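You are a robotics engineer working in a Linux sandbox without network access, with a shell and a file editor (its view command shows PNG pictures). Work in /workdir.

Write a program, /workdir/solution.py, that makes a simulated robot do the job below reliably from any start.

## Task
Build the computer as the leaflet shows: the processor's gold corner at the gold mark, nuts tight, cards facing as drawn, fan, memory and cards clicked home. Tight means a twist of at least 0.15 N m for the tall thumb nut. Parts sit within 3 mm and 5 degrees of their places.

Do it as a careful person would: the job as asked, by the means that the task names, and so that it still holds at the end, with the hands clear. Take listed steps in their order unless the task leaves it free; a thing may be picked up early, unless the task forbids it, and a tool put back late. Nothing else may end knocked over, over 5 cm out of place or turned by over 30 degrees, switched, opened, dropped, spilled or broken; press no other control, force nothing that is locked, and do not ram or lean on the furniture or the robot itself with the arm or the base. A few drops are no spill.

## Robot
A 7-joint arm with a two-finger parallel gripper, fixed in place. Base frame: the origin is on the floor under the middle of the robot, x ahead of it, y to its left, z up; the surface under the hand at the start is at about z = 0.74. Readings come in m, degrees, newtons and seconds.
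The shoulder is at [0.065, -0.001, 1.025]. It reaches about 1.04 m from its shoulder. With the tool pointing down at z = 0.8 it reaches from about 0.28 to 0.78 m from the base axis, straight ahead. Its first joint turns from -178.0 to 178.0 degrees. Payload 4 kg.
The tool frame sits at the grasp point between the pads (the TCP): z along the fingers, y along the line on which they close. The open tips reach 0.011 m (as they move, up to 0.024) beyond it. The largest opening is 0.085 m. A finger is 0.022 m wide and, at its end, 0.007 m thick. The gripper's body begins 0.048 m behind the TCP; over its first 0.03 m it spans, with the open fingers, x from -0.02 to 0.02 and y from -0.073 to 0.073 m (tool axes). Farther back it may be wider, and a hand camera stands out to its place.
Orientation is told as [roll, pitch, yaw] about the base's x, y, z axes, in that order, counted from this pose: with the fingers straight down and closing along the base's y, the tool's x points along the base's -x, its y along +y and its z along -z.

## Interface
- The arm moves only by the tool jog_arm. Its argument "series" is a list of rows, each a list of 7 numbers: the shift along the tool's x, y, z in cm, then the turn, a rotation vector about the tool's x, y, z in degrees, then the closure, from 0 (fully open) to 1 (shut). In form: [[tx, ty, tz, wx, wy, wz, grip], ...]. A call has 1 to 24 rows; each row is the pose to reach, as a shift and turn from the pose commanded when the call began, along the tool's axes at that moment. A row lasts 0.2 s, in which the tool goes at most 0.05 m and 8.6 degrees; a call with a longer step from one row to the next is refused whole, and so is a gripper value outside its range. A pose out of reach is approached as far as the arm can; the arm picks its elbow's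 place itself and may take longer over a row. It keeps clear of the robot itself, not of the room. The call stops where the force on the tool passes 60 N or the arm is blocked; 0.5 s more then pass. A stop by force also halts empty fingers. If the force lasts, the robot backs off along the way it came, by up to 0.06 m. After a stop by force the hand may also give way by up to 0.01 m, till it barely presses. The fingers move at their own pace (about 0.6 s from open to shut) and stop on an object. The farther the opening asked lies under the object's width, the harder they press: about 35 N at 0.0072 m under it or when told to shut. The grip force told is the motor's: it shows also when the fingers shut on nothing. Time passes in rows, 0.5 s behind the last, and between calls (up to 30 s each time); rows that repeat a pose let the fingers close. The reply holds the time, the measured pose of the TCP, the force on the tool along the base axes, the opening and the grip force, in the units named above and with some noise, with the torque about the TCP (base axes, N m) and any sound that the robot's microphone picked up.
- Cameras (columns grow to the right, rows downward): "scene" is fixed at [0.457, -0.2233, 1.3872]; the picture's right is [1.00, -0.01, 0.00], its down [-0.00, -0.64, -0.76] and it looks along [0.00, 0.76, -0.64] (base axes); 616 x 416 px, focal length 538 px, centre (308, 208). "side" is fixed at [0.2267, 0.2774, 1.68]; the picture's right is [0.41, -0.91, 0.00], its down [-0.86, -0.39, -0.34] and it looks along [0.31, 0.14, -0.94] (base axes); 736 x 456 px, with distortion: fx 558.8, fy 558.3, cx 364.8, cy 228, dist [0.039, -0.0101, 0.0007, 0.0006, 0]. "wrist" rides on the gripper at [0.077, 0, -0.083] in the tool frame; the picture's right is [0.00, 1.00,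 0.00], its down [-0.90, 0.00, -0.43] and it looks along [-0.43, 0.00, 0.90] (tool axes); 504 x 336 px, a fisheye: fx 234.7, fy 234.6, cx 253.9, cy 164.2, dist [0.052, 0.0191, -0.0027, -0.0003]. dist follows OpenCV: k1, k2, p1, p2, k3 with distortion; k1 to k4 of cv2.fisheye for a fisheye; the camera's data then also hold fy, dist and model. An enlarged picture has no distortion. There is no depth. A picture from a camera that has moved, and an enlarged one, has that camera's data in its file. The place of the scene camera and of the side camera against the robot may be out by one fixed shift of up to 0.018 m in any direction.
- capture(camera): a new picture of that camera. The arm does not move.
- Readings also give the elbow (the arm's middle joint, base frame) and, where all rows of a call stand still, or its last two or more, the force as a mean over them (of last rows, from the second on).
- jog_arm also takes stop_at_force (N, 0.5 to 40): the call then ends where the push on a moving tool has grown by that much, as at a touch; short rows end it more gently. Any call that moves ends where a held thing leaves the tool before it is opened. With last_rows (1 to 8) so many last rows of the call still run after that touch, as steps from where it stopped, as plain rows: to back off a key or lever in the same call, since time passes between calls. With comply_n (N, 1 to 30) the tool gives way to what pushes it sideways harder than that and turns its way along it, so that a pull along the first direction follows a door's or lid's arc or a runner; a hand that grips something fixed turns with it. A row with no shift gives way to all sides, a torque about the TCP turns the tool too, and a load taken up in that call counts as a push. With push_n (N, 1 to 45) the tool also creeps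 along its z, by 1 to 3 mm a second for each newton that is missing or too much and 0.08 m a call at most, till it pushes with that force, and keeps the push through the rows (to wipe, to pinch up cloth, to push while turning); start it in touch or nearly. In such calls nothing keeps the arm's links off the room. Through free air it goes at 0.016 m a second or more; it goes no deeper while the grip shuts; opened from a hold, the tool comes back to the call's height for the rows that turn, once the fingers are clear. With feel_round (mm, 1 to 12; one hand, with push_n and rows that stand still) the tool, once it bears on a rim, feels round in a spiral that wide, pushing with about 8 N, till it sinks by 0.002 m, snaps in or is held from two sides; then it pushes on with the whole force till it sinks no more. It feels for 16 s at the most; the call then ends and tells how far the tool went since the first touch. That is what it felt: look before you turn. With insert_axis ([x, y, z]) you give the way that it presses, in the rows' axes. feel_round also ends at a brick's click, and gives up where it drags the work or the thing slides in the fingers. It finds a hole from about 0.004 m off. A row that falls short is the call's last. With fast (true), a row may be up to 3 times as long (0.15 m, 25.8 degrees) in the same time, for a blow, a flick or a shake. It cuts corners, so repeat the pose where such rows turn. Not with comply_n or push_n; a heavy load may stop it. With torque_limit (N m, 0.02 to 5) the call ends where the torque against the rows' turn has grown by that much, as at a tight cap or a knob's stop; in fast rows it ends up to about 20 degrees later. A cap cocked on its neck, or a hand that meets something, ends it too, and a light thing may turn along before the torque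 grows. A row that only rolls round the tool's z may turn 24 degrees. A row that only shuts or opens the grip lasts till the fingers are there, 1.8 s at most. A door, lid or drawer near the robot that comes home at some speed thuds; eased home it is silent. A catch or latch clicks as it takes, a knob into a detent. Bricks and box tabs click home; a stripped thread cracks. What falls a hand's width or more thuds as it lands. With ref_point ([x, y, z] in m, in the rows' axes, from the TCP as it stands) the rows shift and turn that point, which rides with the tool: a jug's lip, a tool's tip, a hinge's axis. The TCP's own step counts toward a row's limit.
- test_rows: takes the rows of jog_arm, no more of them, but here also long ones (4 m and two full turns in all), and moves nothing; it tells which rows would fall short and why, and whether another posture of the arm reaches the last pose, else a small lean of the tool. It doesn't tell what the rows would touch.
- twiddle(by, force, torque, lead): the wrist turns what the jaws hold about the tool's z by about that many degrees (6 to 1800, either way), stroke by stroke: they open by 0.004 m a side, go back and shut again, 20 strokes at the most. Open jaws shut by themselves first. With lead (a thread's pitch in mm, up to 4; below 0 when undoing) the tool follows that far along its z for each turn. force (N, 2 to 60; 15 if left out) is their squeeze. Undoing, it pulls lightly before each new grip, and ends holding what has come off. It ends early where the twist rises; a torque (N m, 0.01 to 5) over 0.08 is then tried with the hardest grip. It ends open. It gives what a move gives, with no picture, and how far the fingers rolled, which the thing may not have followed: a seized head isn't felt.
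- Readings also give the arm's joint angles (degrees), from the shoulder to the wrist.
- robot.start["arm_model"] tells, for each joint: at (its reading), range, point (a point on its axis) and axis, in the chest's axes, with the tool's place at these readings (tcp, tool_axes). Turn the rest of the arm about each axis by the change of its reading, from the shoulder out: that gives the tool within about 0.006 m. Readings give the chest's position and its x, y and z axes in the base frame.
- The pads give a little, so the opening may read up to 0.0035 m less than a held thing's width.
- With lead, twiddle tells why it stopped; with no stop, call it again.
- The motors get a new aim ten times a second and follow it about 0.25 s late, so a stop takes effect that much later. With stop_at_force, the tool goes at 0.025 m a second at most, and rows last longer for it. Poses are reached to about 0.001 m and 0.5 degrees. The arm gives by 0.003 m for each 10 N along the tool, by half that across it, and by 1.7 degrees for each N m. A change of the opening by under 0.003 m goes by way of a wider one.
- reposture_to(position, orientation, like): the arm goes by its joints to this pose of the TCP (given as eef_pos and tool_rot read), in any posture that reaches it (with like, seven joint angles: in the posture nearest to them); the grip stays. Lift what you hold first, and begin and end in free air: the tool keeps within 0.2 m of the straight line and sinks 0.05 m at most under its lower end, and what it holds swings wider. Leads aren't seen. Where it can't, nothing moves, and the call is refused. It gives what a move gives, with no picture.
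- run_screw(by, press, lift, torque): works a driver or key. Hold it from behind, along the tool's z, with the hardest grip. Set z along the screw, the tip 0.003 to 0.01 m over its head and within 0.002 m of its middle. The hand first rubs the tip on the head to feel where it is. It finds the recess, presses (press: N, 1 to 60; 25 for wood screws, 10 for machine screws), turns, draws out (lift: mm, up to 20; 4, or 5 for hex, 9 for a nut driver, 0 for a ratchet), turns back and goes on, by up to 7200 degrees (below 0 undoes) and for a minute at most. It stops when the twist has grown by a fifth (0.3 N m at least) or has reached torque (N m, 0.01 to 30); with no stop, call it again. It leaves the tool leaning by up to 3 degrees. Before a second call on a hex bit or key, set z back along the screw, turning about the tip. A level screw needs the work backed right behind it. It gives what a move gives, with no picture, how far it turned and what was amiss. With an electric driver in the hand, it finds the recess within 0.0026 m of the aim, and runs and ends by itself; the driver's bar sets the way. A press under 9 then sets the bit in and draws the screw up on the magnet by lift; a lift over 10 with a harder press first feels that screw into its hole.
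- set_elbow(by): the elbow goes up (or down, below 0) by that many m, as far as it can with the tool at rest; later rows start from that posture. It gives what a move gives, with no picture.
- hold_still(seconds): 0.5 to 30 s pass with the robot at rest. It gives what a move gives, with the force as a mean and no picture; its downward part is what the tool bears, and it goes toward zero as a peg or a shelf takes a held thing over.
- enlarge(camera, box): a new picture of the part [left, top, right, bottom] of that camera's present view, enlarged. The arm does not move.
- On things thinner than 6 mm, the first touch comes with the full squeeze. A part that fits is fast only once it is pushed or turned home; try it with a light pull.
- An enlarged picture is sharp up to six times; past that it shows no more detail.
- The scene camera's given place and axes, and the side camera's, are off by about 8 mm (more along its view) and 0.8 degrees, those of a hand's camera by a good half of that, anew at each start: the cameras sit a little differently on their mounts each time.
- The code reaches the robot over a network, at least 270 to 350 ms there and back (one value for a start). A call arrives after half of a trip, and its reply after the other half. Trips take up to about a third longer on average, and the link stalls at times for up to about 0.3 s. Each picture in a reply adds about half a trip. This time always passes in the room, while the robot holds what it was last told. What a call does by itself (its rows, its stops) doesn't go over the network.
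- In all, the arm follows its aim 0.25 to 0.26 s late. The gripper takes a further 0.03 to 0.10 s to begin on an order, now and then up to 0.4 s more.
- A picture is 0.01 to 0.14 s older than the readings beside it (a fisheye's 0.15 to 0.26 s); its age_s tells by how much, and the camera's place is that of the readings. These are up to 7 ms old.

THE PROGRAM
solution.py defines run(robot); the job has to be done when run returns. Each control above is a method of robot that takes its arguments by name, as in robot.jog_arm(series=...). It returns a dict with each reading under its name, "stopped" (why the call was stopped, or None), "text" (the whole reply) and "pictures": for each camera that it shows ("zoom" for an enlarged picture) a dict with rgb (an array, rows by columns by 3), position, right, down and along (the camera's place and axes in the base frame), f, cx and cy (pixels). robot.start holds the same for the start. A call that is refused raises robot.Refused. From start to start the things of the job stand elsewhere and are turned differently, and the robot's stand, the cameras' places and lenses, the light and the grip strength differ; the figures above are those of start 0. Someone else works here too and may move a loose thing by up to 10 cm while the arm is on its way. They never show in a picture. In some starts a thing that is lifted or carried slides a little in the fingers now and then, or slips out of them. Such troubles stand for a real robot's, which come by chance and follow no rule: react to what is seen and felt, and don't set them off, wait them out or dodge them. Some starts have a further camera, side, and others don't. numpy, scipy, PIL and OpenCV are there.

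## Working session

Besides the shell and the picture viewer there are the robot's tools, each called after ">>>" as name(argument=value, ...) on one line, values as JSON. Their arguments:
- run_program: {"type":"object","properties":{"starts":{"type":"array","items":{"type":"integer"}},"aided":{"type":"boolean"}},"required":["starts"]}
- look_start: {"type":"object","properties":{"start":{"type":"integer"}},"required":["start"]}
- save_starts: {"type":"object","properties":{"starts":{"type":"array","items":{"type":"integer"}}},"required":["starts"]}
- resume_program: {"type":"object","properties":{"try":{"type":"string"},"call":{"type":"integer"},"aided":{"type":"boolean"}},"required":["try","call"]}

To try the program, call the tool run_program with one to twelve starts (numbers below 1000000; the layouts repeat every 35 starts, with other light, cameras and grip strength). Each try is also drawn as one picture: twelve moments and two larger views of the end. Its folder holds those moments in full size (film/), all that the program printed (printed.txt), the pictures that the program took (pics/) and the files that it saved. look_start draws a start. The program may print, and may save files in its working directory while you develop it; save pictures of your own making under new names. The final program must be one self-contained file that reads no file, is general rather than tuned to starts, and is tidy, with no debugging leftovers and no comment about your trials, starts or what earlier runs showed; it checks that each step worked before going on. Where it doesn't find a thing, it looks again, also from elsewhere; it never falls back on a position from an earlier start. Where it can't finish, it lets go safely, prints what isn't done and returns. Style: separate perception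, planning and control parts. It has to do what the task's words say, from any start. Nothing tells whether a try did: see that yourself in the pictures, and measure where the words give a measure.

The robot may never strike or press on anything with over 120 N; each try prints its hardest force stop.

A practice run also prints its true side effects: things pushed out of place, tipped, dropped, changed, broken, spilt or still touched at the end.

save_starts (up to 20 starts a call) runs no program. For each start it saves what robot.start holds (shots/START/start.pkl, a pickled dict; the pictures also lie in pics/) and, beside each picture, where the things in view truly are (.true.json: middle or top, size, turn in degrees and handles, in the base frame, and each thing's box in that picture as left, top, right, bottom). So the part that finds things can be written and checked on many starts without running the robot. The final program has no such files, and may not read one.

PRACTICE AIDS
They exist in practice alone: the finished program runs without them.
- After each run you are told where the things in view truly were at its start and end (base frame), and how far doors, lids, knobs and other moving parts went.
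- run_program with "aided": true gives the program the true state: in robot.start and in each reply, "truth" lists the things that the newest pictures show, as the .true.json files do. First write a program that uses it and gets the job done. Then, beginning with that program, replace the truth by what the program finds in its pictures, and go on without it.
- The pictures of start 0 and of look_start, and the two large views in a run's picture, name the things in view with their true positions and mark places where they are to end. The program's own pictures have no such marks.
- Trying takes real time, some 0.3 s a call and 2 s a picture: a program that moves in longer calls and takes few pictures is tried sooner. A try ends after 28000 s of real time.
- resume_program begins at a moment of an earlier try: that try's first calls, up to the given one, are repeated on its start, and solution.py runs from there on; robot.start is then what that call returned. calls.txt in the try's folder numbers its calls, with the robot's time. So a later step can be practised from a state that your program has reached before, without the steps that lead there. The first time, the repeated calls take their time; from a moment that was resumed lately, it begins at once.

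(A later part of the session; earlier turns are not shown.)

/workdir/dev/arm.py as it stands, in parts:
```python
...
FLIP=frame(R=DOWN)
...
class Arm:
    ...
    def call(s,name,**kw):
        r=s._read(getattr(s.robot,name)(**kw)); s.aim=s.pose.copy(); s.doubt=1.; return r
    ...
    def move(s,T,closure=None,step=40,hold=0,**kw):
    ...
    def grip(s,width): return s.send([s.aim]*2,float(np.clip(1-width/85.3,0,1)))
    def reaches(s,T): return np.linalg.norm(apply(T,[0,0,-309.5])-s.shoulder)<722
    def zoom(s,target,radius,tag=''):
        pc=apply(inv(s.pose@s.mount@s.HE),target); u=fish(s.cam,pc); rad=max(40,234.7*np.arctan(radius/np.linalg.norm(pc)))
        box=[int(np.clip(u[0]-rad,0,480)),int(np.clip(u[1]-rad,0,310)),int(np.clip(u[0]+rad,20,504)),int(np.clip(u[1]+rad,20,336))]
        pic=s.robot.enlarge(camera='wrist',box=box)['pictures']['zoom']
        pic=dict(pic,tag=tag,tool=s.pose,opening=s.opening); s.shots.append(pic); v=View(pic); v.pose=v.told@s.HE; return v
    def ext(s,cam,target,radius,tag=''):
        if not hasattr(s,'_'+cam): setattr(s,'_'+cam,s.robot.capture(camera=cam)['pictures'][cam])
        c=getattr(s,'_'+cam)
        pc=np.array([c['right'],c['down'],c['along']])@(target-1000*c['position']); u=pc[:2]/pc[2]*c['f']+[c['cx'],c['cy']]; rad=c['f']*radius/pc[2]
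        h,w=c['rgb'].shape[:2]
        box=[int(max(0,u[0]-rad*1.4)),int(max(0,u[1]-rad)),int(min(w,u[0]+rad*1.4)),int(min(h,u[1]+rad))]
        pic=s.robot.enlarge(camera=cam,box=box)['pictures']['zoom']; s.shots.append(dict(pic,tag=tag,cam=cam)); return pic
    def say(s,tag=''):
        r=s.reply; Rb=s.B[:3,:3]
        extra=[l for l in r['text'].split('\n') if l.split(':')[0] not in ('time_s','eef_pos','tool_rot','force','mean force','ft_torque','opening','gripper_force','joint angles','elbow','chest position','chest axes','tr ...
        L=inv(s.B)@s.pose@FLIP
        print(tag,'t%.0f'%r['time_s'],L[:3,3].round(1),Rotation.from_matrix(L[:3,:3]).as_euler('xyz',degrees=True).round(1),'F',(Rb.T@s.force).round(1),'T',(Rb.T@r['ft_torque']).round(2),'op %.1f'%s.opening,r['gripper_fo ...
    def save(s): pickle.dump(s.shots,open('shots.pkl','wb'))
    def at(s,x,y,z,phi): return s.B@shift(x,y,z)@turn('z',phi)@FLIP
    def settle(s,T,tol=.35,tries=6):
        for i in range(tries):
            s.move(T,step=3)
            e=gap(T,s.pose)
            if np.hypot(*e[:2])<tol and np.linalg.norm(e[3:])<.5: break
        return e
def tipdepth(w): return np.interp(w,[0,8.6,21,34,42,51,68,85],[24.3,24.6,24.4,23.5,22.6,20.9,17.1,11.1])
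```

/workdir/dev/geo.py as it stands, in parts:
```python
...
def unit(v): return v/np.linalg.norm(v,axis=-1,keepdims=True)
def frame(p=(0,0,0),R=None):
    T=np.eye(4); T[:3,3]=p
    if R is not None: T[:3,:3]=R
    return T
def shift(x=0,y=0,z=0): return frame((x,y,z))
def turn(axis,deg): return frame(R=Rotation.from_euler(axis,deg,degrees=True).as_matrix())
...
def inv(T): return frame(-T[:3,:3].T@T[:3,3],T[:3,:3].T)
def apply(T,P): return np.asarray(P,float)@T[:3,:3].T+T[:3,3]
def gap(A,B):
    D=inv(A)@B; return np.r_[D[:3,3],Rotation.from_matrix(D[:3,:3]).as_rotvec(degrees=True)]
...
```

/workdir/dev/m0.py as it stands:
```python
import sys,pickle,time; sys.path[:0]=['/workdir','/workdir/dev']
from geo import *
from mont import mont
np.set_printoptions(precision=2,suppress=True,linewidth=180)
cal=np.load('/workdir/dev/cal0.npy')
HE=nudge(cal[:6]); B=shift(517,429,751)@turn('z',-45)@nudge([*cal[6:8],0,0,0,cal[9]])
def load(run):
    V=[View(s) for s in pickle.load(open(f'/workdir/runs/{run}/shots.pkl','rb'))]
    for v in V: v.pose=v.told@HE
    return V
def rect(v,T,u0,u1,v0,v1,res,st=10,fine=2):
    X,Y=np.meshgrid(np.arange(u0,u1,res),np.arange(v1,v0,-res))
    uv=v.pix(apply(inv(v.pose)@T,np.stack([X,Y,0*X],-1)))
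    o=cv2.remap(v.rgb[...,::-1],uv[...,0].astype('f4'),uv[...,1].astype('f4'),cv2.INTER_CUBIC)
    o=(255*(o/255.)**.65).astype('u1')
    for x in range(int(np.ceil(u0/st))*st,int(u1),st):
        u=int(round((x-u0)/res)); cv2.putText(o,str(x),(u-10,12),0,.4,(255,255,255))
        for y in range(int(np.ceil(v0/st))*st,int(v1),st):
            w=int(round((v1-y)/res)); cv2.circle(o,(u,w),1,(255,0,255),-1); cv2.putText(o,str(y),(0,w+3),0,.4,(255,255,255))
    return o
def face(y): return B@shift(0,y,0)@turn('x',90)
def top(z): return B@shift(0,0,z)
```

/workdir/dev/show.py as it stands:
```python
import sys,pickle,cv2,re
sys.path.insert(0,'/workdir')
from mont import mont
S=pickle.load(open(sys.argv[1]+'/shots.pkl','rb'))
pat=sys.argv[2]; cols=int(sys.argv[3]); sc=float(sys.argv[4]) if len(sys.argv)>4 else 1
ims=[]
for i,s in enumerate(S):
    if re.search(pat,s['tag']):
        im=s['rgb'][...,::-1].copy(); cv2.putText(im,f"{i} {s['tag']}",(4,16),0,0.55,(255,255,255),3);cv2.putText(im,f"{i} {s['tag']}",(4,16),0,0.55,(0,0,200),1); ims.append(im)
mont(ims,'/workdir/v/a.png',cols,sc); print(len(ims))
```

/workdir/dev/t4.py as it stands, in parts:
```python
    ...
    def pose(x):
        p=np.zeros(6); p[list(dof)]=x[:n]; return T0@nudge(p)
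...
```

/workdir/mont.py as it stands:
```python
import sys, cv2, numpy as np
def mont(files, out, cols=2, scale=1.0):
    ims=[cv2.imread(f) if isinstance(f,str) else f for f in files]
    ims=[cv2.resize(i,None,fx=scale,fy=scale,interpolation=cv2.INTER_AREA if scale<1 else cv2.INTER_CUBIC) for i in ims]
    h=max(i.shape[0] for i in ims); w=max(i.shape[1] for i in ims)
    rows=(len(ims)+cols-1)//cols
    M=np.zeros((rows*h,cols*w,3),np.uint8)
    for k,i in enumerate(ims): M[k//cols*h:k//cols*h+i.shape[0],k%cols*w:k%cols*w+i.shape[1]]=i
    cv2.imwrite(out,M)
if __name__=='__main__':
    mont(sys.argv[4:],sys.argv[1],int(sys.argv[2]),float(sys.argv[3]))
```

```bash
cd /workdir; cat > solution.py <<'EOF'
import sys; sys.path.insert(0,'/workdir/dev')
from arm import *
import m0
def run(robot):
    a=Arm(robot); a.B=B=m0.B; a.HE=m0.HE
    try: job(a,B)
    finally: a.save()
def up(T,h): return shift(0,0,h)@T
def job(a,B):
    # processor
    G=a.at(-75,-150,33.9,4); a.move(up(G,80),.35); a.move(up(G,10),step=20); a.settle(G); a.grip(30); a.say('cpu'); a.move(up(G,60))
    P=a.at(0,32,44.1,0); a.move(up(P,50)); a.move(up(P,8),step=15); a.settle(up(P,6)); a.move(up(P,-3),step=.5,stop_at_force=4); a.say('cpu in'); a.grip(47); a.move(up(P,100))
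    # sink
    S=np.load('/workdir/dev/sink0.npy'); G=S@shift(0,0,29)@turn('z',-90)@FLIP
    a.move(up(G,100),.15); a.move(G@shift(0,0,-35),step=20); a.move(G,step=8,stop_at_force=6); a.say('sink at'); a.grip(0); a.say('sink grip'); a.zoom(S[:3,3],70,'sink grip')
    a.move(up(G,20),step=8); a.say('lift'); a.move(up(G,100)); a.say('lift')
    P=a.at(0,32,26.5+3+29,-90); a.move(up(P,70)); a.say('over'); a.zoom(apply(a.pose,[0,0,29]),70,'sink over')
    a.move(up(P,16),step=15); a.settle(up(P,14)); a.say('near'); a.zoom(apply(a.pose,[0,0,29]),70,'sink near'); a.ext('scene',apply(B,[0,32,40]),60,'sink near')
    a.move(up(P,-3),step=.5,stop_at_force=5); a.say('sink in'); a.zoom(apply(a.pose,[0,0,29]),70,'sink in'); a.ext('scene',apply(B,[0,32,40]),60,'sink in')
    a.grip(62); a.say('open'); a.move(up(P,100)); a.zoom(apply(B,[0,32,30]),70,'sink done')
    # nut
    N=shift(376,566,794); G=N@shift(0,0,24.4-11)@turn('z',-135)@FLIP
    a.move(up(G,70),.55); a.move(up(G,15),step=20); a.settle(G); a.grip(0); a.say('nut'); a.zoom(N[:3,3]-[0,0,20],40,'nut grip'); a.move(up(G,70))
    P=a.at(-36,-4,29.5+43+13.4,-90); a.move(up(P,40)); a.move(up(P,14),step=15); a.settle(up(P,11)); a.say('nut near'); a.zoom(apply(B,[-36,-4,40]),30,'nut near'); a.ext('scene',apply(B,[-36,-4,50]),40,'nut near')
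    a.move(up(P,-3),step=.5,stop_at_force=4); a.say('nut on');  a.zoom(apply(B,[-36,-4,40]),30,'nut on'); a.ext('scene',apply(B,[-36,-4,50]),40,'nut on')
EOF
```

```text
(no output)
```

>>> run_program(starts=[0])

```text
start 0: the program ran to its end; ended at 94 s after 67 calls; force stops 0; side effects: wj pc nut0 is still touched; picture: runs/010_start0/film.png
truly, at the start (base frame, m): main board middle [0.517, 0.429, 0.769], turned -45.0 degrees; processor middle [0.358, 0.377, 0.764], turned -41.0 degrees; heat sink middle [0.378, 0.702, 0.765], turned -157.0 degrees; tall thumb nut middle [0.376, 0.566, 0.772], turned 18.0 degrees; tall thumb nut middle [0.362, 0.522, 0.772], turned -45.0 degrees; tall thumb nut middle [0.446, 0.644, 0.772], turned 76.0 degrees; tall thumb nut middle [0.43, 0.576, 0.772], turned 142.0 degrees; orange fan middle [0.419, 0.311, 0.758], turned -40.0 degrees; memory module middle [0.666, 0.371, 0.767], turned -45.0 degrees; memory module middle [0.692, 0.345, 0.767], turned -45.0 degrees; memory module middle [0.718, 0.319, 0.767], turned -45.0 degrees; memory module middle [0.744, 0.293, 0.767], turned -45.0 degrees; red graphics card middle [0.635, 0.269, 0.78], turned -45.0 degrees; blue flash drive middle [0.566, 0.167, 0.773], turned -45.0 degrees; yellow sound card middle [0.586, 0.234, 0.774], turned -45.0 degrees; purple radio card middle [0.504, 0.226, 0.77], turned -45.0 degrees
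truly, at the end (base frame, m): main board middle [0.517, 0.429, 0.769], turned -45.0 degrees; processor middle [0.54, 0.451, 0.774], turned -46.0 degrees; heat sink middle [0.378, 0.702, 0.765], turned -157.0 degrees; tall thumb nut middle [0.489, 0.451, 0.807], turned 17.0 degrees; tall thumb nut middle [0.362, 0.522, 0.772], turned -45.0 degrees; tall thumb nut middle [0.446, 0.644, 0.772], turned 76.0 degrees; tall thumb nut middle [0.43, 0.576, 0.772], turned 142.0 degrees; orange fan middle [0.419, 0.311, 0.758], turned -40.0 degrees; memory module middle [0.666, 0.371, 0.767], turned -45.0 degrees; memory module middle [0.692, 0.345, 0.767], turned -45.0 degrees; memory module middle [0.718, 0.319, 0.767], turned -45.0 degrees; memory module middle [0.744, 0.293, 0.767], turned -45.0 degrees; red graphics card middle [0.635, 0.269, 0.78], turned -45.0 degrees; blue flash drive middle [0.566, 0.167, 0.773], turned -45.0 degrees; yellow sound card middle [0.586, 0.234, 0.774], turned -45.0 degrees; purple radio card middle [0.504, 0.226, 0.77], turned -45.0 degrees
cpu t9 [ -75.  -150.2   33.4] [-0.1  0.2  3.9] F [0. 0. 0.] T [-0.03 -0.    0.03] op 37.5 34.0
cpu in t24 [-0.6 33.5 45.6] [ 0.1  0.2 -0.1] F [ 0.3 -0.1 -0.5] T [-0.01  0.01 -0.01] op 37.5 34.1 stopped in row 16: the force on the tool changed by as much as was asked; the commanded pose now lies on the row's line, as far along as the tool got
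sink at t34 [-200.1   68.2  116.8] [  3.3  -5.7 -15.2] F [-0.8 -0.5  0.5] T [ 0.03 -0.03  0.  ] op 72.4 0.0 out of reach, approached as far as the arm can: row 3 (row 3: joint 4 at its end (1 is at the shoulder); short by 0.009 m and 1.0 degrees)
sink grip t35 [-199.6   68.3  116.7] [  3.3  -5.7 -15.2] F [-0.2  0.1 -0.1] T [-0.03 -0.03  0.03] op 0.0 26.6
lift t37 [-204.7   68.1  112.7] [  3.4  -5.6 -15.7] F [-0.2 -0.8  0.9] T [ 0.01  0.01 -0.02] op 0.0 26.6 out of reach, approached as far as the arm can: row 2 (row 2: joint 4 at its end (1 is at the shoulder); short by 0.009 m and 1.0 degrees)
lift t39 [-209.    68.   113.1] [  3.7  -5.5 -16.1] F [ 0.2  0.1 -0.4] T [ 0.01  0.01 -0.01] op 0.0 27.0 out of reach, approached as far as the arm can: row 1 (row 1: joint 4 at its end (1 is at the shoulder); short by 0.028 m and 2.0 degrees)
over t42 [  0.   29.1 129.8] [ -0.2   0.1 -90.2] F [ 0.1  0.2 -0.2] T [-0.01 -0.06  0.  ] op 0.0 26.6
near t50 [ 0.3 32.3 72. ] [ -0.1   0.  -90. ] F [0.4 0.1 0.2] T [-0.01 -0.01  0.03] op 0.0 27.4
sink in t60 [ 0.7 32.1 55.7] [  0.3   0.3 -90. ] F [-0.3 -0.1  0. ] T [-0.04  0.01 -0.02] op 0.0 27.2
open t63 [ 0.5 32.2 54.8] [  0.3   0.3 -90.1] F [-0.   0.1  0. ] T [ 0.   -0.01 -0.01] op 61.9 0.0
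nut t77 [-196.3   -3.7   56.7] [  0.    0.  -89.4] F [-0.2 -0.1  0.2] T [ 0.   -0.03 -0.02] op 22.2 34.4
nut near t88 [-35.9  -3.4  96.4] [  0.    0.  -89.9] F [-0.1  0.4  0.5] T [ 0.03  0.   -0.01] op 22.2 34.8
nut on t92 [-35.8  -3.6  91. ] [ -0.1   0.  -89.9] F [ 0.6 -0.5 -0.9] T [-0.01  0.01  0.02] op 22.2 35.0 stopped in row 13: the force on the tool changed by as much as was asked; the commanded pose now lies on the row's line, as far along as the tool got
```

```bash
cd /workdir; cat > dev/lay.py <<'EOF'
import json,glob,numpy as np
def things(i):
    T={}
    for f in sorted(glob.glob(f'/workdir/shots/{i}/pics/*.true.json')):
        for t in json.load(open(f))['things']: T[(t['name'],tuple(t['centre']))]=t
    return list(T.values())
if __name__=='__main__':
  for i in range(35):
    T=things(i); b=[t for t in T if t['name']=='main board'][0]; c=np.array(b['centre'][:2]); a=np.radians(b['yaw']); R=np.array([[np.cos(a),-np.sin(a)],[np.sin(a),np.cos(a)]])
    r=lambda t: int(1000*np.hypot(t['centre'][0]-.062,t['centre'][1]))
    loc=lambda t: tuple((1000*R.T@(np.array(t['centre'][:2])-c)).round().astype(int).tolist())
    s=[t for t in T if t['name']=='heat sink']
    print(i,r(b),'sink',[(r(t),loc(t),t['tilt'],t['foot_top_z'][0]) for t in s],'nuts',[(r(t),*loc(t))+((t['tilt'],) if t['tilt'] else ()) for t in T if 'nut' in t['name']],'mem',max(r(t) for t in T if 'mem' in t['name']),'min',min(r(t) for t in T))
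EOF
python3 dev/lay.py
```

```text
0 625 sink [(769, (-291, 95), 10, 0.74)] nuts [(647, -197, -3), (602, -175, -44), (749, -202, 102), (683, -165, 42)] mem 742 min 473
1 539 sink [(515, (-315, -87), 7, 0.74)] nuts [(550, -209, -6), (492, -139, -49), (636, -196, 86), (562, -140, 21)] mem 679 min 386
2 586 sink [(687, (-334, 21), 6, 0.74)] nuts [(585, -235, -45), (565, -175, -45), (670, -212, 54), (614, -143, 14)] mem 703 min 434
3 532 sink [(459, (-198, -136), 0, 0.751)] nuts [(609, -377, -84, 80), (549, -202, -36), (623, -272, 11), (629, -219, 44)] mem 637 min 378
4 587 sink [(510, (-200, -135), 0, 0.751)] nuts [(612, -272, -59), (616, -168, -6), (700, -223, 64), (701, -153, 89)] mem 686 min 433
5 592 sink [(673, (-318, -49), 7, 0.74)] nuts [(673, -212, 17), (606, -135, -22), (739, -250, 71), (731, -161, 102)] mem 672 min 437
6 589 sink [(471, (-200, -135), 0, 0.751)] nuts [(606, -274, -18), (552, -175, -45), (676, -261, 60), (680, -200, 80)] mem 724 min 436
7 629 sink [(562, (-200, -135), 0, 0.751)] nuts [(683, -277, -40), (651, -219, -45), (759, -259, 55), (758, -177, 90)] mem 712 min 476
8 589 sink [(471, (-200, -135), 0, 0.751)] nuts [(568, -235, -45), (633, -197, 33), (711, -250, 100), (702, -190, 104)] mem 724 min 435
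9 539 sink [(517, (-310, -83), 9, 0.74)] nuts [(520, -235, -45), (504, -175, -45), (619, -274, 45), (558, -175, 11)] mem 679 min 386
10 519 sink [(417, (-201, -135), 0, 0.751)] nuts [(513, -235, -46), (493, -176, -45), (611, -239, 59), (578, -173, 44)] mem 652 min 368
11 548 sink [(410, (-199, -136), 0, 0.751)] nuts [(562, -335, -21, 180), (528, -165, -11), (560, -235, 10), (618, -201, 75)] mem 704 min 387
12 536 sink [(443, (-200, -135), 0, 0.751)] nuts [(529, -218, -48), (517, -175, -45), (586, -268, -9), (599, -173, 42)] mem 657 min 383
13 561 sink [(482, (-201, -134), 0, 0.751)] nuts [(610, -273, -29), (562, -157, -29), (659, -246, 40), (648, -191, 50)] mem 665 min 407
14 563 sink [(620, (-329, -34), 6, 0.74)] nuts [(565, -235, -47), (543, -175, -47), (677, -278, 57), (696, -198, 105)] mem 681 min 411
15 589 sink [(471, (-200, -135), 0, 0.751)] nuts [(568, -235, -45), (589, -183, -9), (706, -202, 107), (608, -138, 18)] mem 724 min 435
16 537 sink [(672, (-315, 35), 7, 0.74)] nuts [(564, -218, -34), (536, -175, -45), (653, -223, 63), (651, -134, 92)] mem 639 min 384
17 533 sink [(440, (-198, -136), 0, 0.751)] nuts [(569, -246, -16), (514, -175, -47), (629, -239, 52), (577, -143, 28)] mem 654 min 380
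18 494 sink [(560, (-320, -103), 7, 0.74)] nuts [(547, -235, -45), (512, -148, -33), (646, -226, 78), (626, -178, 81)] mem 576 min 337
19 527 sink [(549, (-314, -102), 7, 0.74)] nuts [(551, -235, -46), (544, -138, -10), (635, -259, 36), (626, -210, 51)] mem 631 min 373
20 537 sink [(467, (-199, -134), 0, 0.751)] nuts [(591, -185, 11), (514, -136, -53), (651, -221, 61), (631, -155, 64)] mem 639 min 384
21 580 sink [(467, (-200, -136), 0, 0.751)] nuts [(564, -235, -46), (547, -175, -46), (655, -256, 43), (660, -145, 75)] mem 711 min 428
22 538 sink [(467, (-200, -135), 0, 0.751)] nuts [(600, -199, 15), (536, -175, -45), (650, -219, 61), (642, -155, 76)] mem 639 min 384
23 596 sink [(640, (-333, 15), 6, 0.74)] nuts [(564, -240, -36), (545, -175, -45), (617, -197, 25), (687, -161, 100)] mem 747 min 437
24 582 sink [(458, (-199, -136), 0, 0.751)] nuts [(569, -336, -70, 180), (534, -151, -48), (607, -272, -1), (680, -195, 93)] mem 723 min 426
25 474 sink [(509, (-328, -76), 6, 0.74)] nuts [(534, -246, 6), (483, -136, -8), (565, -221, 51), (589, -173, 92)] mem 603 min 322
26 519 sink [(429, (-201, -134), 0, 0.751)] nuts [(542, -218, -17), (516, -152, -22), (667, -376, 40, 81), (595, -176, 53)] mem 642 min 367
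27 636 sink [(554, (-200, -135), 0, 0.751)] nuts [(716, -276, 8), (628, -175, -45), (758, -247, 66), (714, -158, 51)] mem 734 min 484
28 537 sink [(652, (-317, 11), 8, 0.74)] nuts [(635, -226, 41), (536, -175, -45), (687, -221, 100), (670, -146, 108)] mem 639 min 384
29 490 sink [(378, (-200, -135), 0, 0.751)] nuts [(527, -337, -37, 180), (494, -186, -8), (624, -270, 102), (581, -177, 83)] mem 636 min 336
30 536 sink [(483, (-200, -136), 0, 0.751)] nuts [(577, -235, -46), (548, -161, -37), (713, -264, 94), (621, -187, 31)] mem 622 min 383
31 537 sink [(609, (-328, -49), 7, 0.74)] nuts [(624, -212, 35), (536, -175, -45), (679, -255, 76), (670, -158, 105)] mem 639 min 384
32 539 sink [(555, (-316, -43), 8, 0.74)] nuts [(520, -235, -45), (540, -187, -11), (641, -250, 77), (624, -158, 81)] mem 679 min 386
33 631 sink [(675, (-326, -69), 7, 0.74)] nuts [(649, -235, -46), (640, -200, -40), (746, -272, 44), (742, -181, 76)] mem 725 min 478
34 573 sink [(459, (-201, -134), 0, 0.751)] nuts [(579, -251, -25), (551, -184, -34), (681, -263, 79), (634, -138, 58)] mem 706 min 421
```

```bash
cd /workdir; cat >> dev/arm.py <<'EOF'
def up(T,h): return shift(0,0,h)@T
def within(a,T):
    t=np.r_[unit(T[:2,3]-a.shoulder[:2]),0]; ax=np.cross(t,[0,0,1])
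    for k in range(60):
        X=frame(T[:3,3],Rotation.from_rotvec(ax*k,degrees=True).as_matrix()@T[:3,:3])
        if a.reaches(X): return X
def grasp(part,z,phi,lean,w): return part@shift(0,0,z+11*abs(np.sin(np.radians(lean))))@turn('z',phi)@turn('y',lean)@FLIP@shift(0,0,-tipdepth(w))
EOF
python3 - <<'EOF'
import re
s=open('/workdir/solution.py').read()
s=s.replace("def up(T,h): return shift(0,0,h)@T\n","")
i=s.index("    # sink"); j=s.index("    # nut")
s=s[:i]+'''    S=np.load('/workdir/dev/sink0.npy')
    lean,phi=min((l,phi) for l in range(0,45,2) for phi in (0,90,180,-90) if a.reaches(up(grasp(S,5,phi,l,50),15))); print(lean,phi)
    G=grasp(S,5,phi,lean,50); H=inv(G)@S
    a.move(within(a,up(G,100)),.15); a.move(within(a,up(G,35)),step=20); a.move(up(G,15),step=10); a.move(G,step=8,stop_at_force=6); a.say('sink at'); a.grip(0); a.say('sink grip'); a.zoom(S[:3,3],70,'sink grip')
    a.move(up(G,15),step=8); a.say('lift'); a.move(within(a,up(G,100))); a.say('lift')
    P=min((B@shift(0,32,29.5)@turn('z',k)@inv(H) for k in (0,180)),key=lambda P:P[0,2]*-1-P[1,2]); a.move(up(P,70)); a.say('over'); a.zoom(apply(a.pose@H,[0,0,0]),70,'sink over')
    a.move(up(P,16),step=15); a.settle(up(P,14)); a.say('near'); a.zoom(apply(a.pose@H,[0,0,0]),70,'sink near'); a.ext('scene',apply(B,[0,32,40]),60,'sink near')
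    a.move(up(P,-3),step=.5,stop_at_force=5); a.say('sink in'); print(gap(B,a.pose@H)); a.zoom(apply(a.pose@H,[0,0,0]),70,'sink in'); a.ext('scene',apply(B,[0,32,40]),60,'sink in')
    a.grip(66); a.say('open'); a.move(up(P,100)); a.zoom(apply(B,[0,32,30]),70,'sink done')
'''+s[j:]
s+='''    for k in range(3):
        a.call('twiddle',by=1800,force=15,torque=.25,lead=.8); a.say('twiddle'); a.ext('scene',apply(B,[-36,-4,50]),40,'nut tw')
'''
open('/workdir/solution.py','w').write(s)
EOF
```

```text
(no output)
```

>>> run_program(starts=[0])

```text
start 0: the program ran to its end; ended at 286 s after 71 calls; force stops 0; side effects: none; picture: runs/011_start0/film.png
truly, at the start (base frame, m): main board middle [0.517, 0.429, 0.769], turned -45.0 degrees; processor middle [0.358, 0.377, 0.764], turned -41.0 degrees; heat sink middle [0.378, 0.702, 0.765], turned -157.0 degrees; tall thumb nut middle [0.376, 0.566, 0.772], turned 18.0 degrees; tall thumb nut middle [0.362, 0.522, 0.772], turned -45.0 degrees; tall thumb nut middle [0.446, 0.644, 0.772], turned 76.0 degrees; tall thumb nut middle [0.43, 0.576, 0.772], turned 142.0 degrees; orange fan middle [0.419, 0.311, 0.758], turned -40.0 degrees; memory module middle [0.666, 0.371, 0.767], turned -45.0 degrees; memory module middle [0.692, 0.345, 0.767], turned -45.0 degrees; memory module middle [0.718, 0.319, 0.767], turned -45.0 degrees; memory module middle [0.744, 0.293, 0.767], turned -45.0 degrees; red graphics card middle [0.635, 0.269, 0.78], turned -45.0 degrees; blue flash drive middle [0.566, 0.167, 0.773], turned -45.0 degrees; yellow sound card middle [0.586, 0.234, 0.774], turned -45.0 degrees; purple radio card middle [0.504, 0.226, 0.77], turned -45.0 degrees
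truly, at the end (base frame, m): main board middle [0.517, 0.429, 0.769], turned -45.0 degrees; processor middle [0.54, 0.452, 0.774], turned -45.0 degrees; heat sink middle [0.538, 0.449, 0.803], turned 135.0 degrees; tall thumb nut middle [0.488, 0.451, 0.812], turned -155.0 degrees; tall thumb nut middle [0.362, 0.522, 0.772], turned -45.0 degrees; tall thumb nut middle [0.446, 0.644, 0.772], turned 76.0 degrees; tall thumb nut middle [0.43, 0.576, 0.772], turned 142.0 degrees; orange fan middle [0.419, 0.311, 0.758], turned -40.0 degrees; memory module middle [0.666, 0.371, 0.767], turned -45.0 degrees; memory module middle [0.692, 0.345, 0.767], turned -45.0 degrees; memory module middle [0.718, 0.319, 0.767], turned -45.0 degrees; memory module middle [0.744, 0.293, 0.767], turned -45.0 degrees; red graphics card middle [0.635, 0.269, 0.78], turned -45.0 degrees; blue flash drive middle [0.566, 0.167, 0.773], turned -45.0 degrees; yellow sound card middle [0.586, 0.234, 0.774], turned -45.0 degrees; purple radio card middle [0.504, 0.226, 0.77], turned -45.0 degrees
cpu t13 [ -75.  -151.1   34.6] [0. 0. 4.] F [-0.2 -0.1  0.3] T [-0.01  0.02  0.  ] op 37.7 33.7
cpu in t26 [-0.3 32.9 45.5] [ 0.   0.  -0.1] F [ 0.1 -0.2  1.4] T [0.03 0.   0.  ] op 37.7 34.0 stopped in row 16: the force on the tool changed by as much as was asked; the commanded pose now lies on the row's line, as far along as the tool got
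20 -90
sink at t36 [-289.8   91.    30.1] [  3.5  11.3 -21.7] F [-0.1 -0.2 -0.3] T [-0.01  0.01  0.01] op 72.2 0.0
sink grip t37 [-289.9   90.8   30.2] [  3.5  11.3 -21.7] F [ 0.1 -0.2  0.3] T [ 0.04 -0.02 -0.04] op 54.9 34.7
lift t39 [-289.4   89.8   46.7] [  3.5  11.3 -21.8] F [ 0.4  0.2 -1.5] T [-0.05 -0.05 -0.03] op 54.9 34.1
lift t40 [-287.5   86.6  126.8] [  4.8  12.2 -21.2] F [-1.1 -0.1 -3.5] T [-0.    0.03 -0.01] op 54.9 34.7
over t43 [ -1.5  28.8 130.2] [  0.2  20.5 -89.9] F [-1.3  0.8 -1.6] T [-0.03 -0.06 -0.03] op 54.9 34.8
near t46 [ 0.  24.7 72.5] [ -0.4  19.9 -90.1] F [ 0.5 -0.4 -1.8] T [-0.01  0.01  0.  ] op 54.9 34.7
sink in t53 [ 0.6 24.5 68.1] [ -0.2  20.1 -90.1] F [-1.3  0.5  0.4] T [-0.02  0.08 -0.02] op 54.9 34.3 stopped in row 18: the force on the tool changed by as much as was asked; the commanded pose now lies on the row's line, as far along as the tool got
[ 0.5  31.72 39.53  0.1   0.19  0.01]
open t55 [ 0.4 24.  68.3] [  0.  20. -90.] F [ 0.2 -0.2 -0.1] T [-0.    0.01  0.05] op 65.8 0.1
nut t70 [-196.4   -4.9   56.1] [  0.    0.  -89.5] F [-0.4 -0.3  0.3] T [-0.04  0.01 -0.02] op 22.2 34.9
nut near t80 [-35.7  -3.1  95.9] [  0.1   0.1 -90. ] F [0.1 0.2 2.1] T [ 0.02  0.02 -0.01] op 22.2 34.7
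nut on t84 [-35.7  -3.3  95.9] [  0.1   0.  -90. ] F [-0.2 -0.1  0.9] T [-0.01  0.05  0.04] op 22.2 34.9 stopped in row 8: the force on the tool changed by as much as was asked; the commanded pose now lies on the row's line, as far along as the tool got
twiddle t146 [-35.8  -3.6  95.9] [-0.2 -0.4 89.9] F [ 0.   0.  -0.1] T [-0.01 -0.01 -0.01] op 32.7 0.1 fingers rolled: 900.0 strokes: 6
twiddle t216 [-36.4  -2.6  96.2] [-1.2  0.2 90. ] F [ 0.1  0.1 -0.1] T [ 0.02 -0.02 -0.02] op 32.7 0.1 fingers rolled: 900.0 strokes: 6
twiddle t285 [-38.3  -4.1  96.9] [-1.3  0.5 99.9] F [-0.1 -0.1  0. ] T [ 0.   -0.04 -0.01] op 32.7 0.0 fingers rolled: 890.0 strokes: 6
```

```bash
cd /workdir; python3 dev/show.py runs/011_start0 '.' 4 0.7
```

```text
15
```

View /workdir/v/a.png

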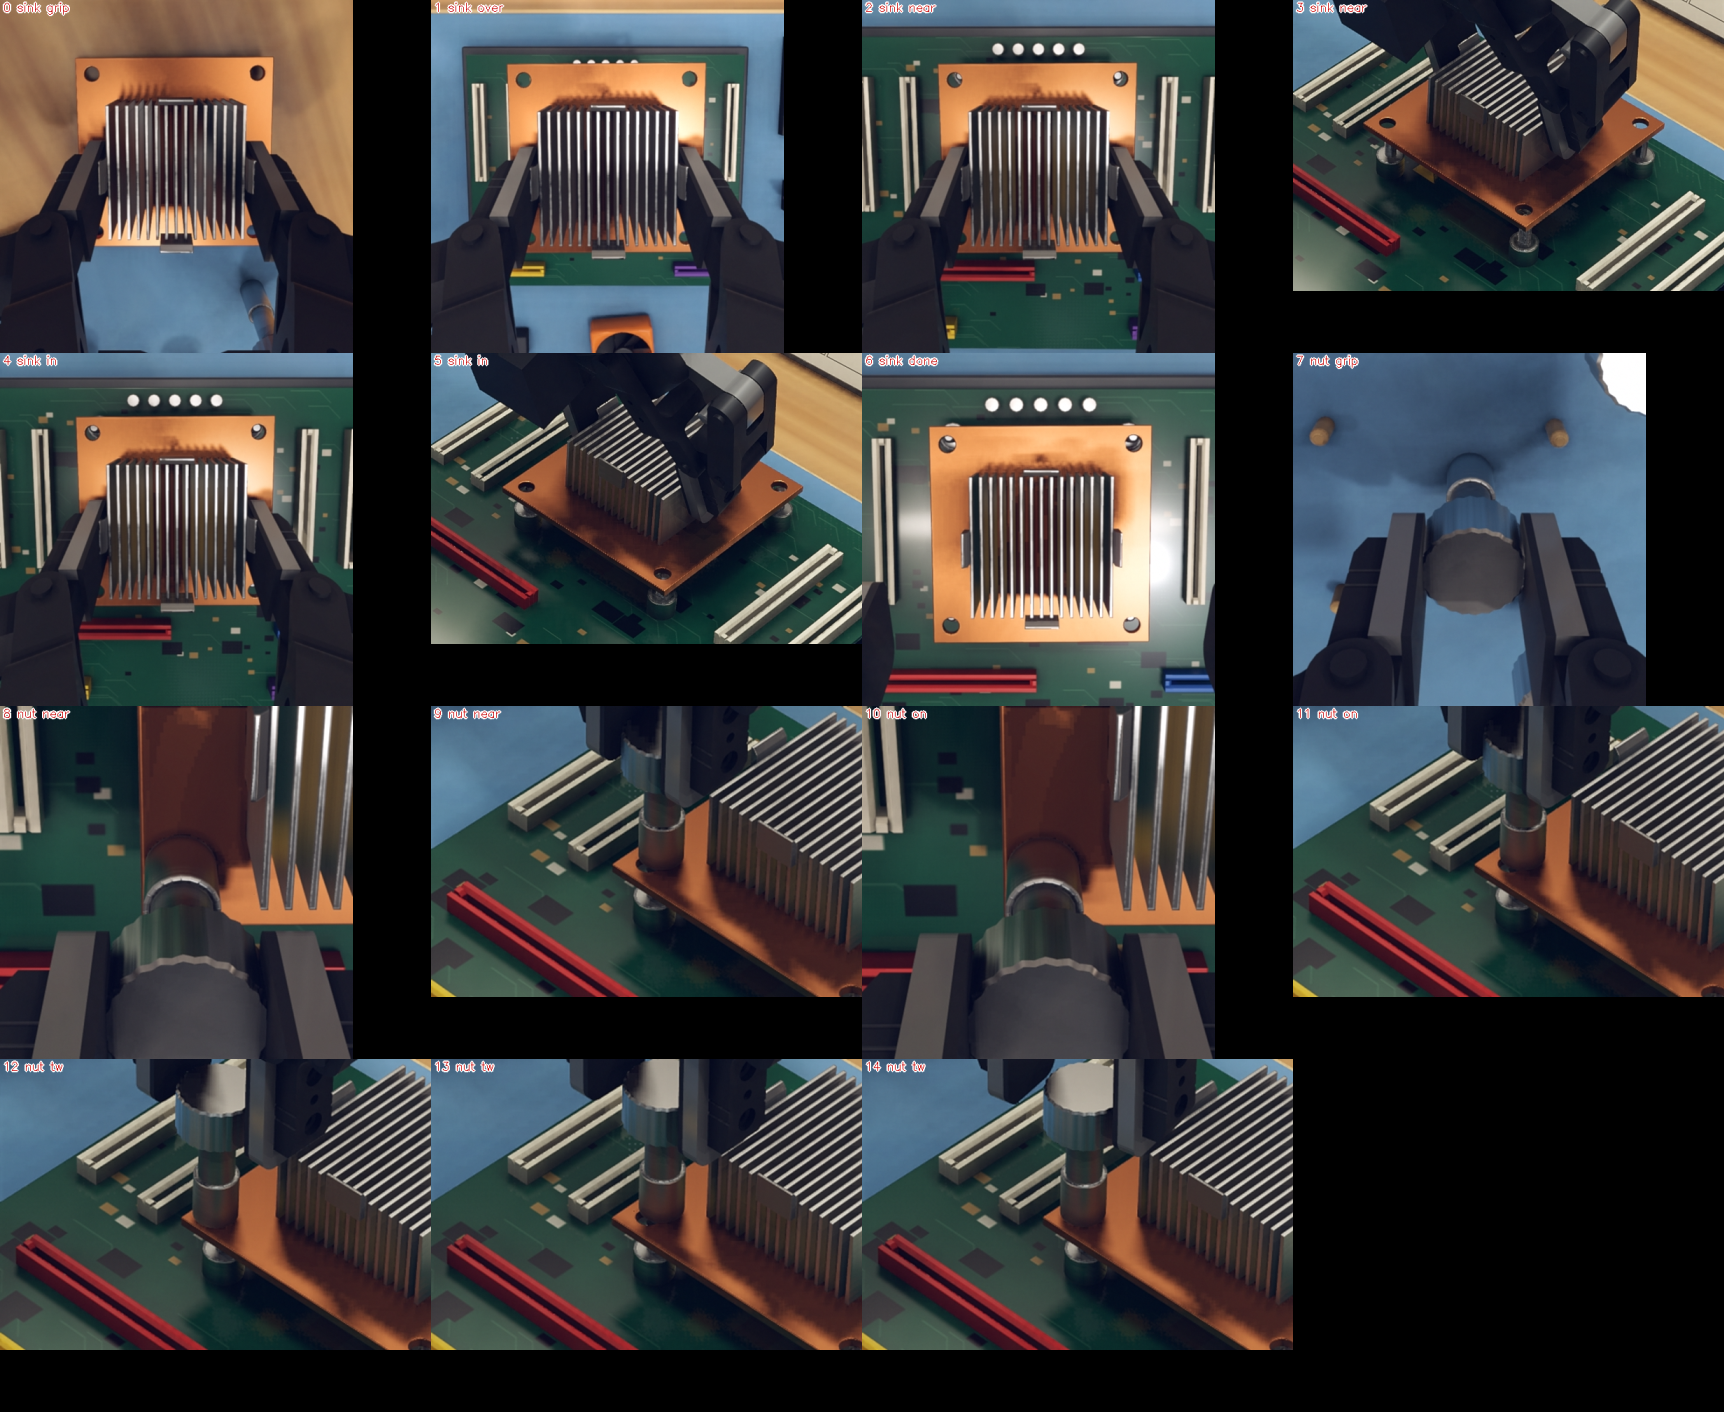

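```bash
cd /workdir; cat dev/t4.py | head -70; python3 dev/show.py runs/006_start0 '(red|yellow|purple|blue|memory).*(d45|e45|-45|-225)$' 5 0.7
```

```text
from m0 import *
import re
V=load('005_start0')+load('006_start0')
def fitdims(pat,make,D,T0,free,dof=(0,1,2,3,4,5),reaches=(8,6,4,3,2,2),show=4,skip=()):
    vs=[v for v in V if re.match(pat,v.tag) and v.tag not in skip]; m0=Model(make(D),1.0); keys=free.split(); n=len(dof)
    def pose(x):
        p=np.zeros(6); p[list(dof)]=x[:n]; return T0@nudge(p)
    def setup(x):
        m=Model(make({**D,**dict(zip(keys,x[n:]))}),counts=m0.counts); T=pose(x)
        return [(v,m,inv(v.pose)@T) for v in vs]
    x,e,_,H=solve(setup,np.r_[np.zeros(n),[D[k] for k in keys]],.01,reaches,prior=3)
    print(pat,gap(B,pose(x)),dict(zip(keys,x[n:].round(2).tolist())),np.median(abs(e)).round(2))
    S=setup(x); return [draw(*S[k],sc=.75) for k in np.linspace(0,len(S)-1,5).astype(int)]
ims=[]
if __name__=='__main__':
    def card(d):
        so=[box(-d['L']/2,d['L']/2,-d['t']/2,d['t']/2,-d['h'],0)]
        for k in 'ab':
            if k+'0' in d: so.append(box(d[k+'0'],d[k+'1'],d[k+'y'],-d['t']/2,d[k+'z0'],d[k+'z1']))
        return so
    ims+=fitdims('red graph',card,dict(L=110,t=1.6,h=51,a0=-45.2,a1=48.5,ay=-11.5,az0=-50,az1=-1),B@shift(196.5,-23,58),'L t h a0 a1 ay az0 az1')
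    ims+=fitdims('yellow so',card,dict(L=80,t=1.6,h=39,a0=-25.5,a1=32.7,ay=-4.5,az0=-21,az1=-2,b0=-34.8,b1=34.8,by=-6.8,bz0=-39,bz1=-25.5),B@shift(187.3,-85,46),'L t h a0 a1 ay az0 az1 b0 b1 by bz0 bz1')
    ims+=fitdims('purple',card,dict(L=30,t=1.6,h=31,a0=-8,a1=7.5,ay=-5,az0=-14,az1=-2,b0=-12.7,b1=12.7,by=-5,bz0=-31,bz1=-17),B@shift(135.5,-150,38),'L t h a0 a1 ay az0 az1 b0 b1 by bz0 bz1',reaches=(12,8,6,4,3,3))
    ims+=fitdims('blue fl',card,dict(L=28,t=8,h=37),B@shift(220,-150,44),'L t h',reaches=(12,8,6,4,3,3))
    ims+=fitdims('memory',card,dict(L=68,t=6,h=25),B@shift(146,65,32)@turn('z',90),'L t h')
    mont(ims,'/workdir/v/a.png',5,1)
15
```

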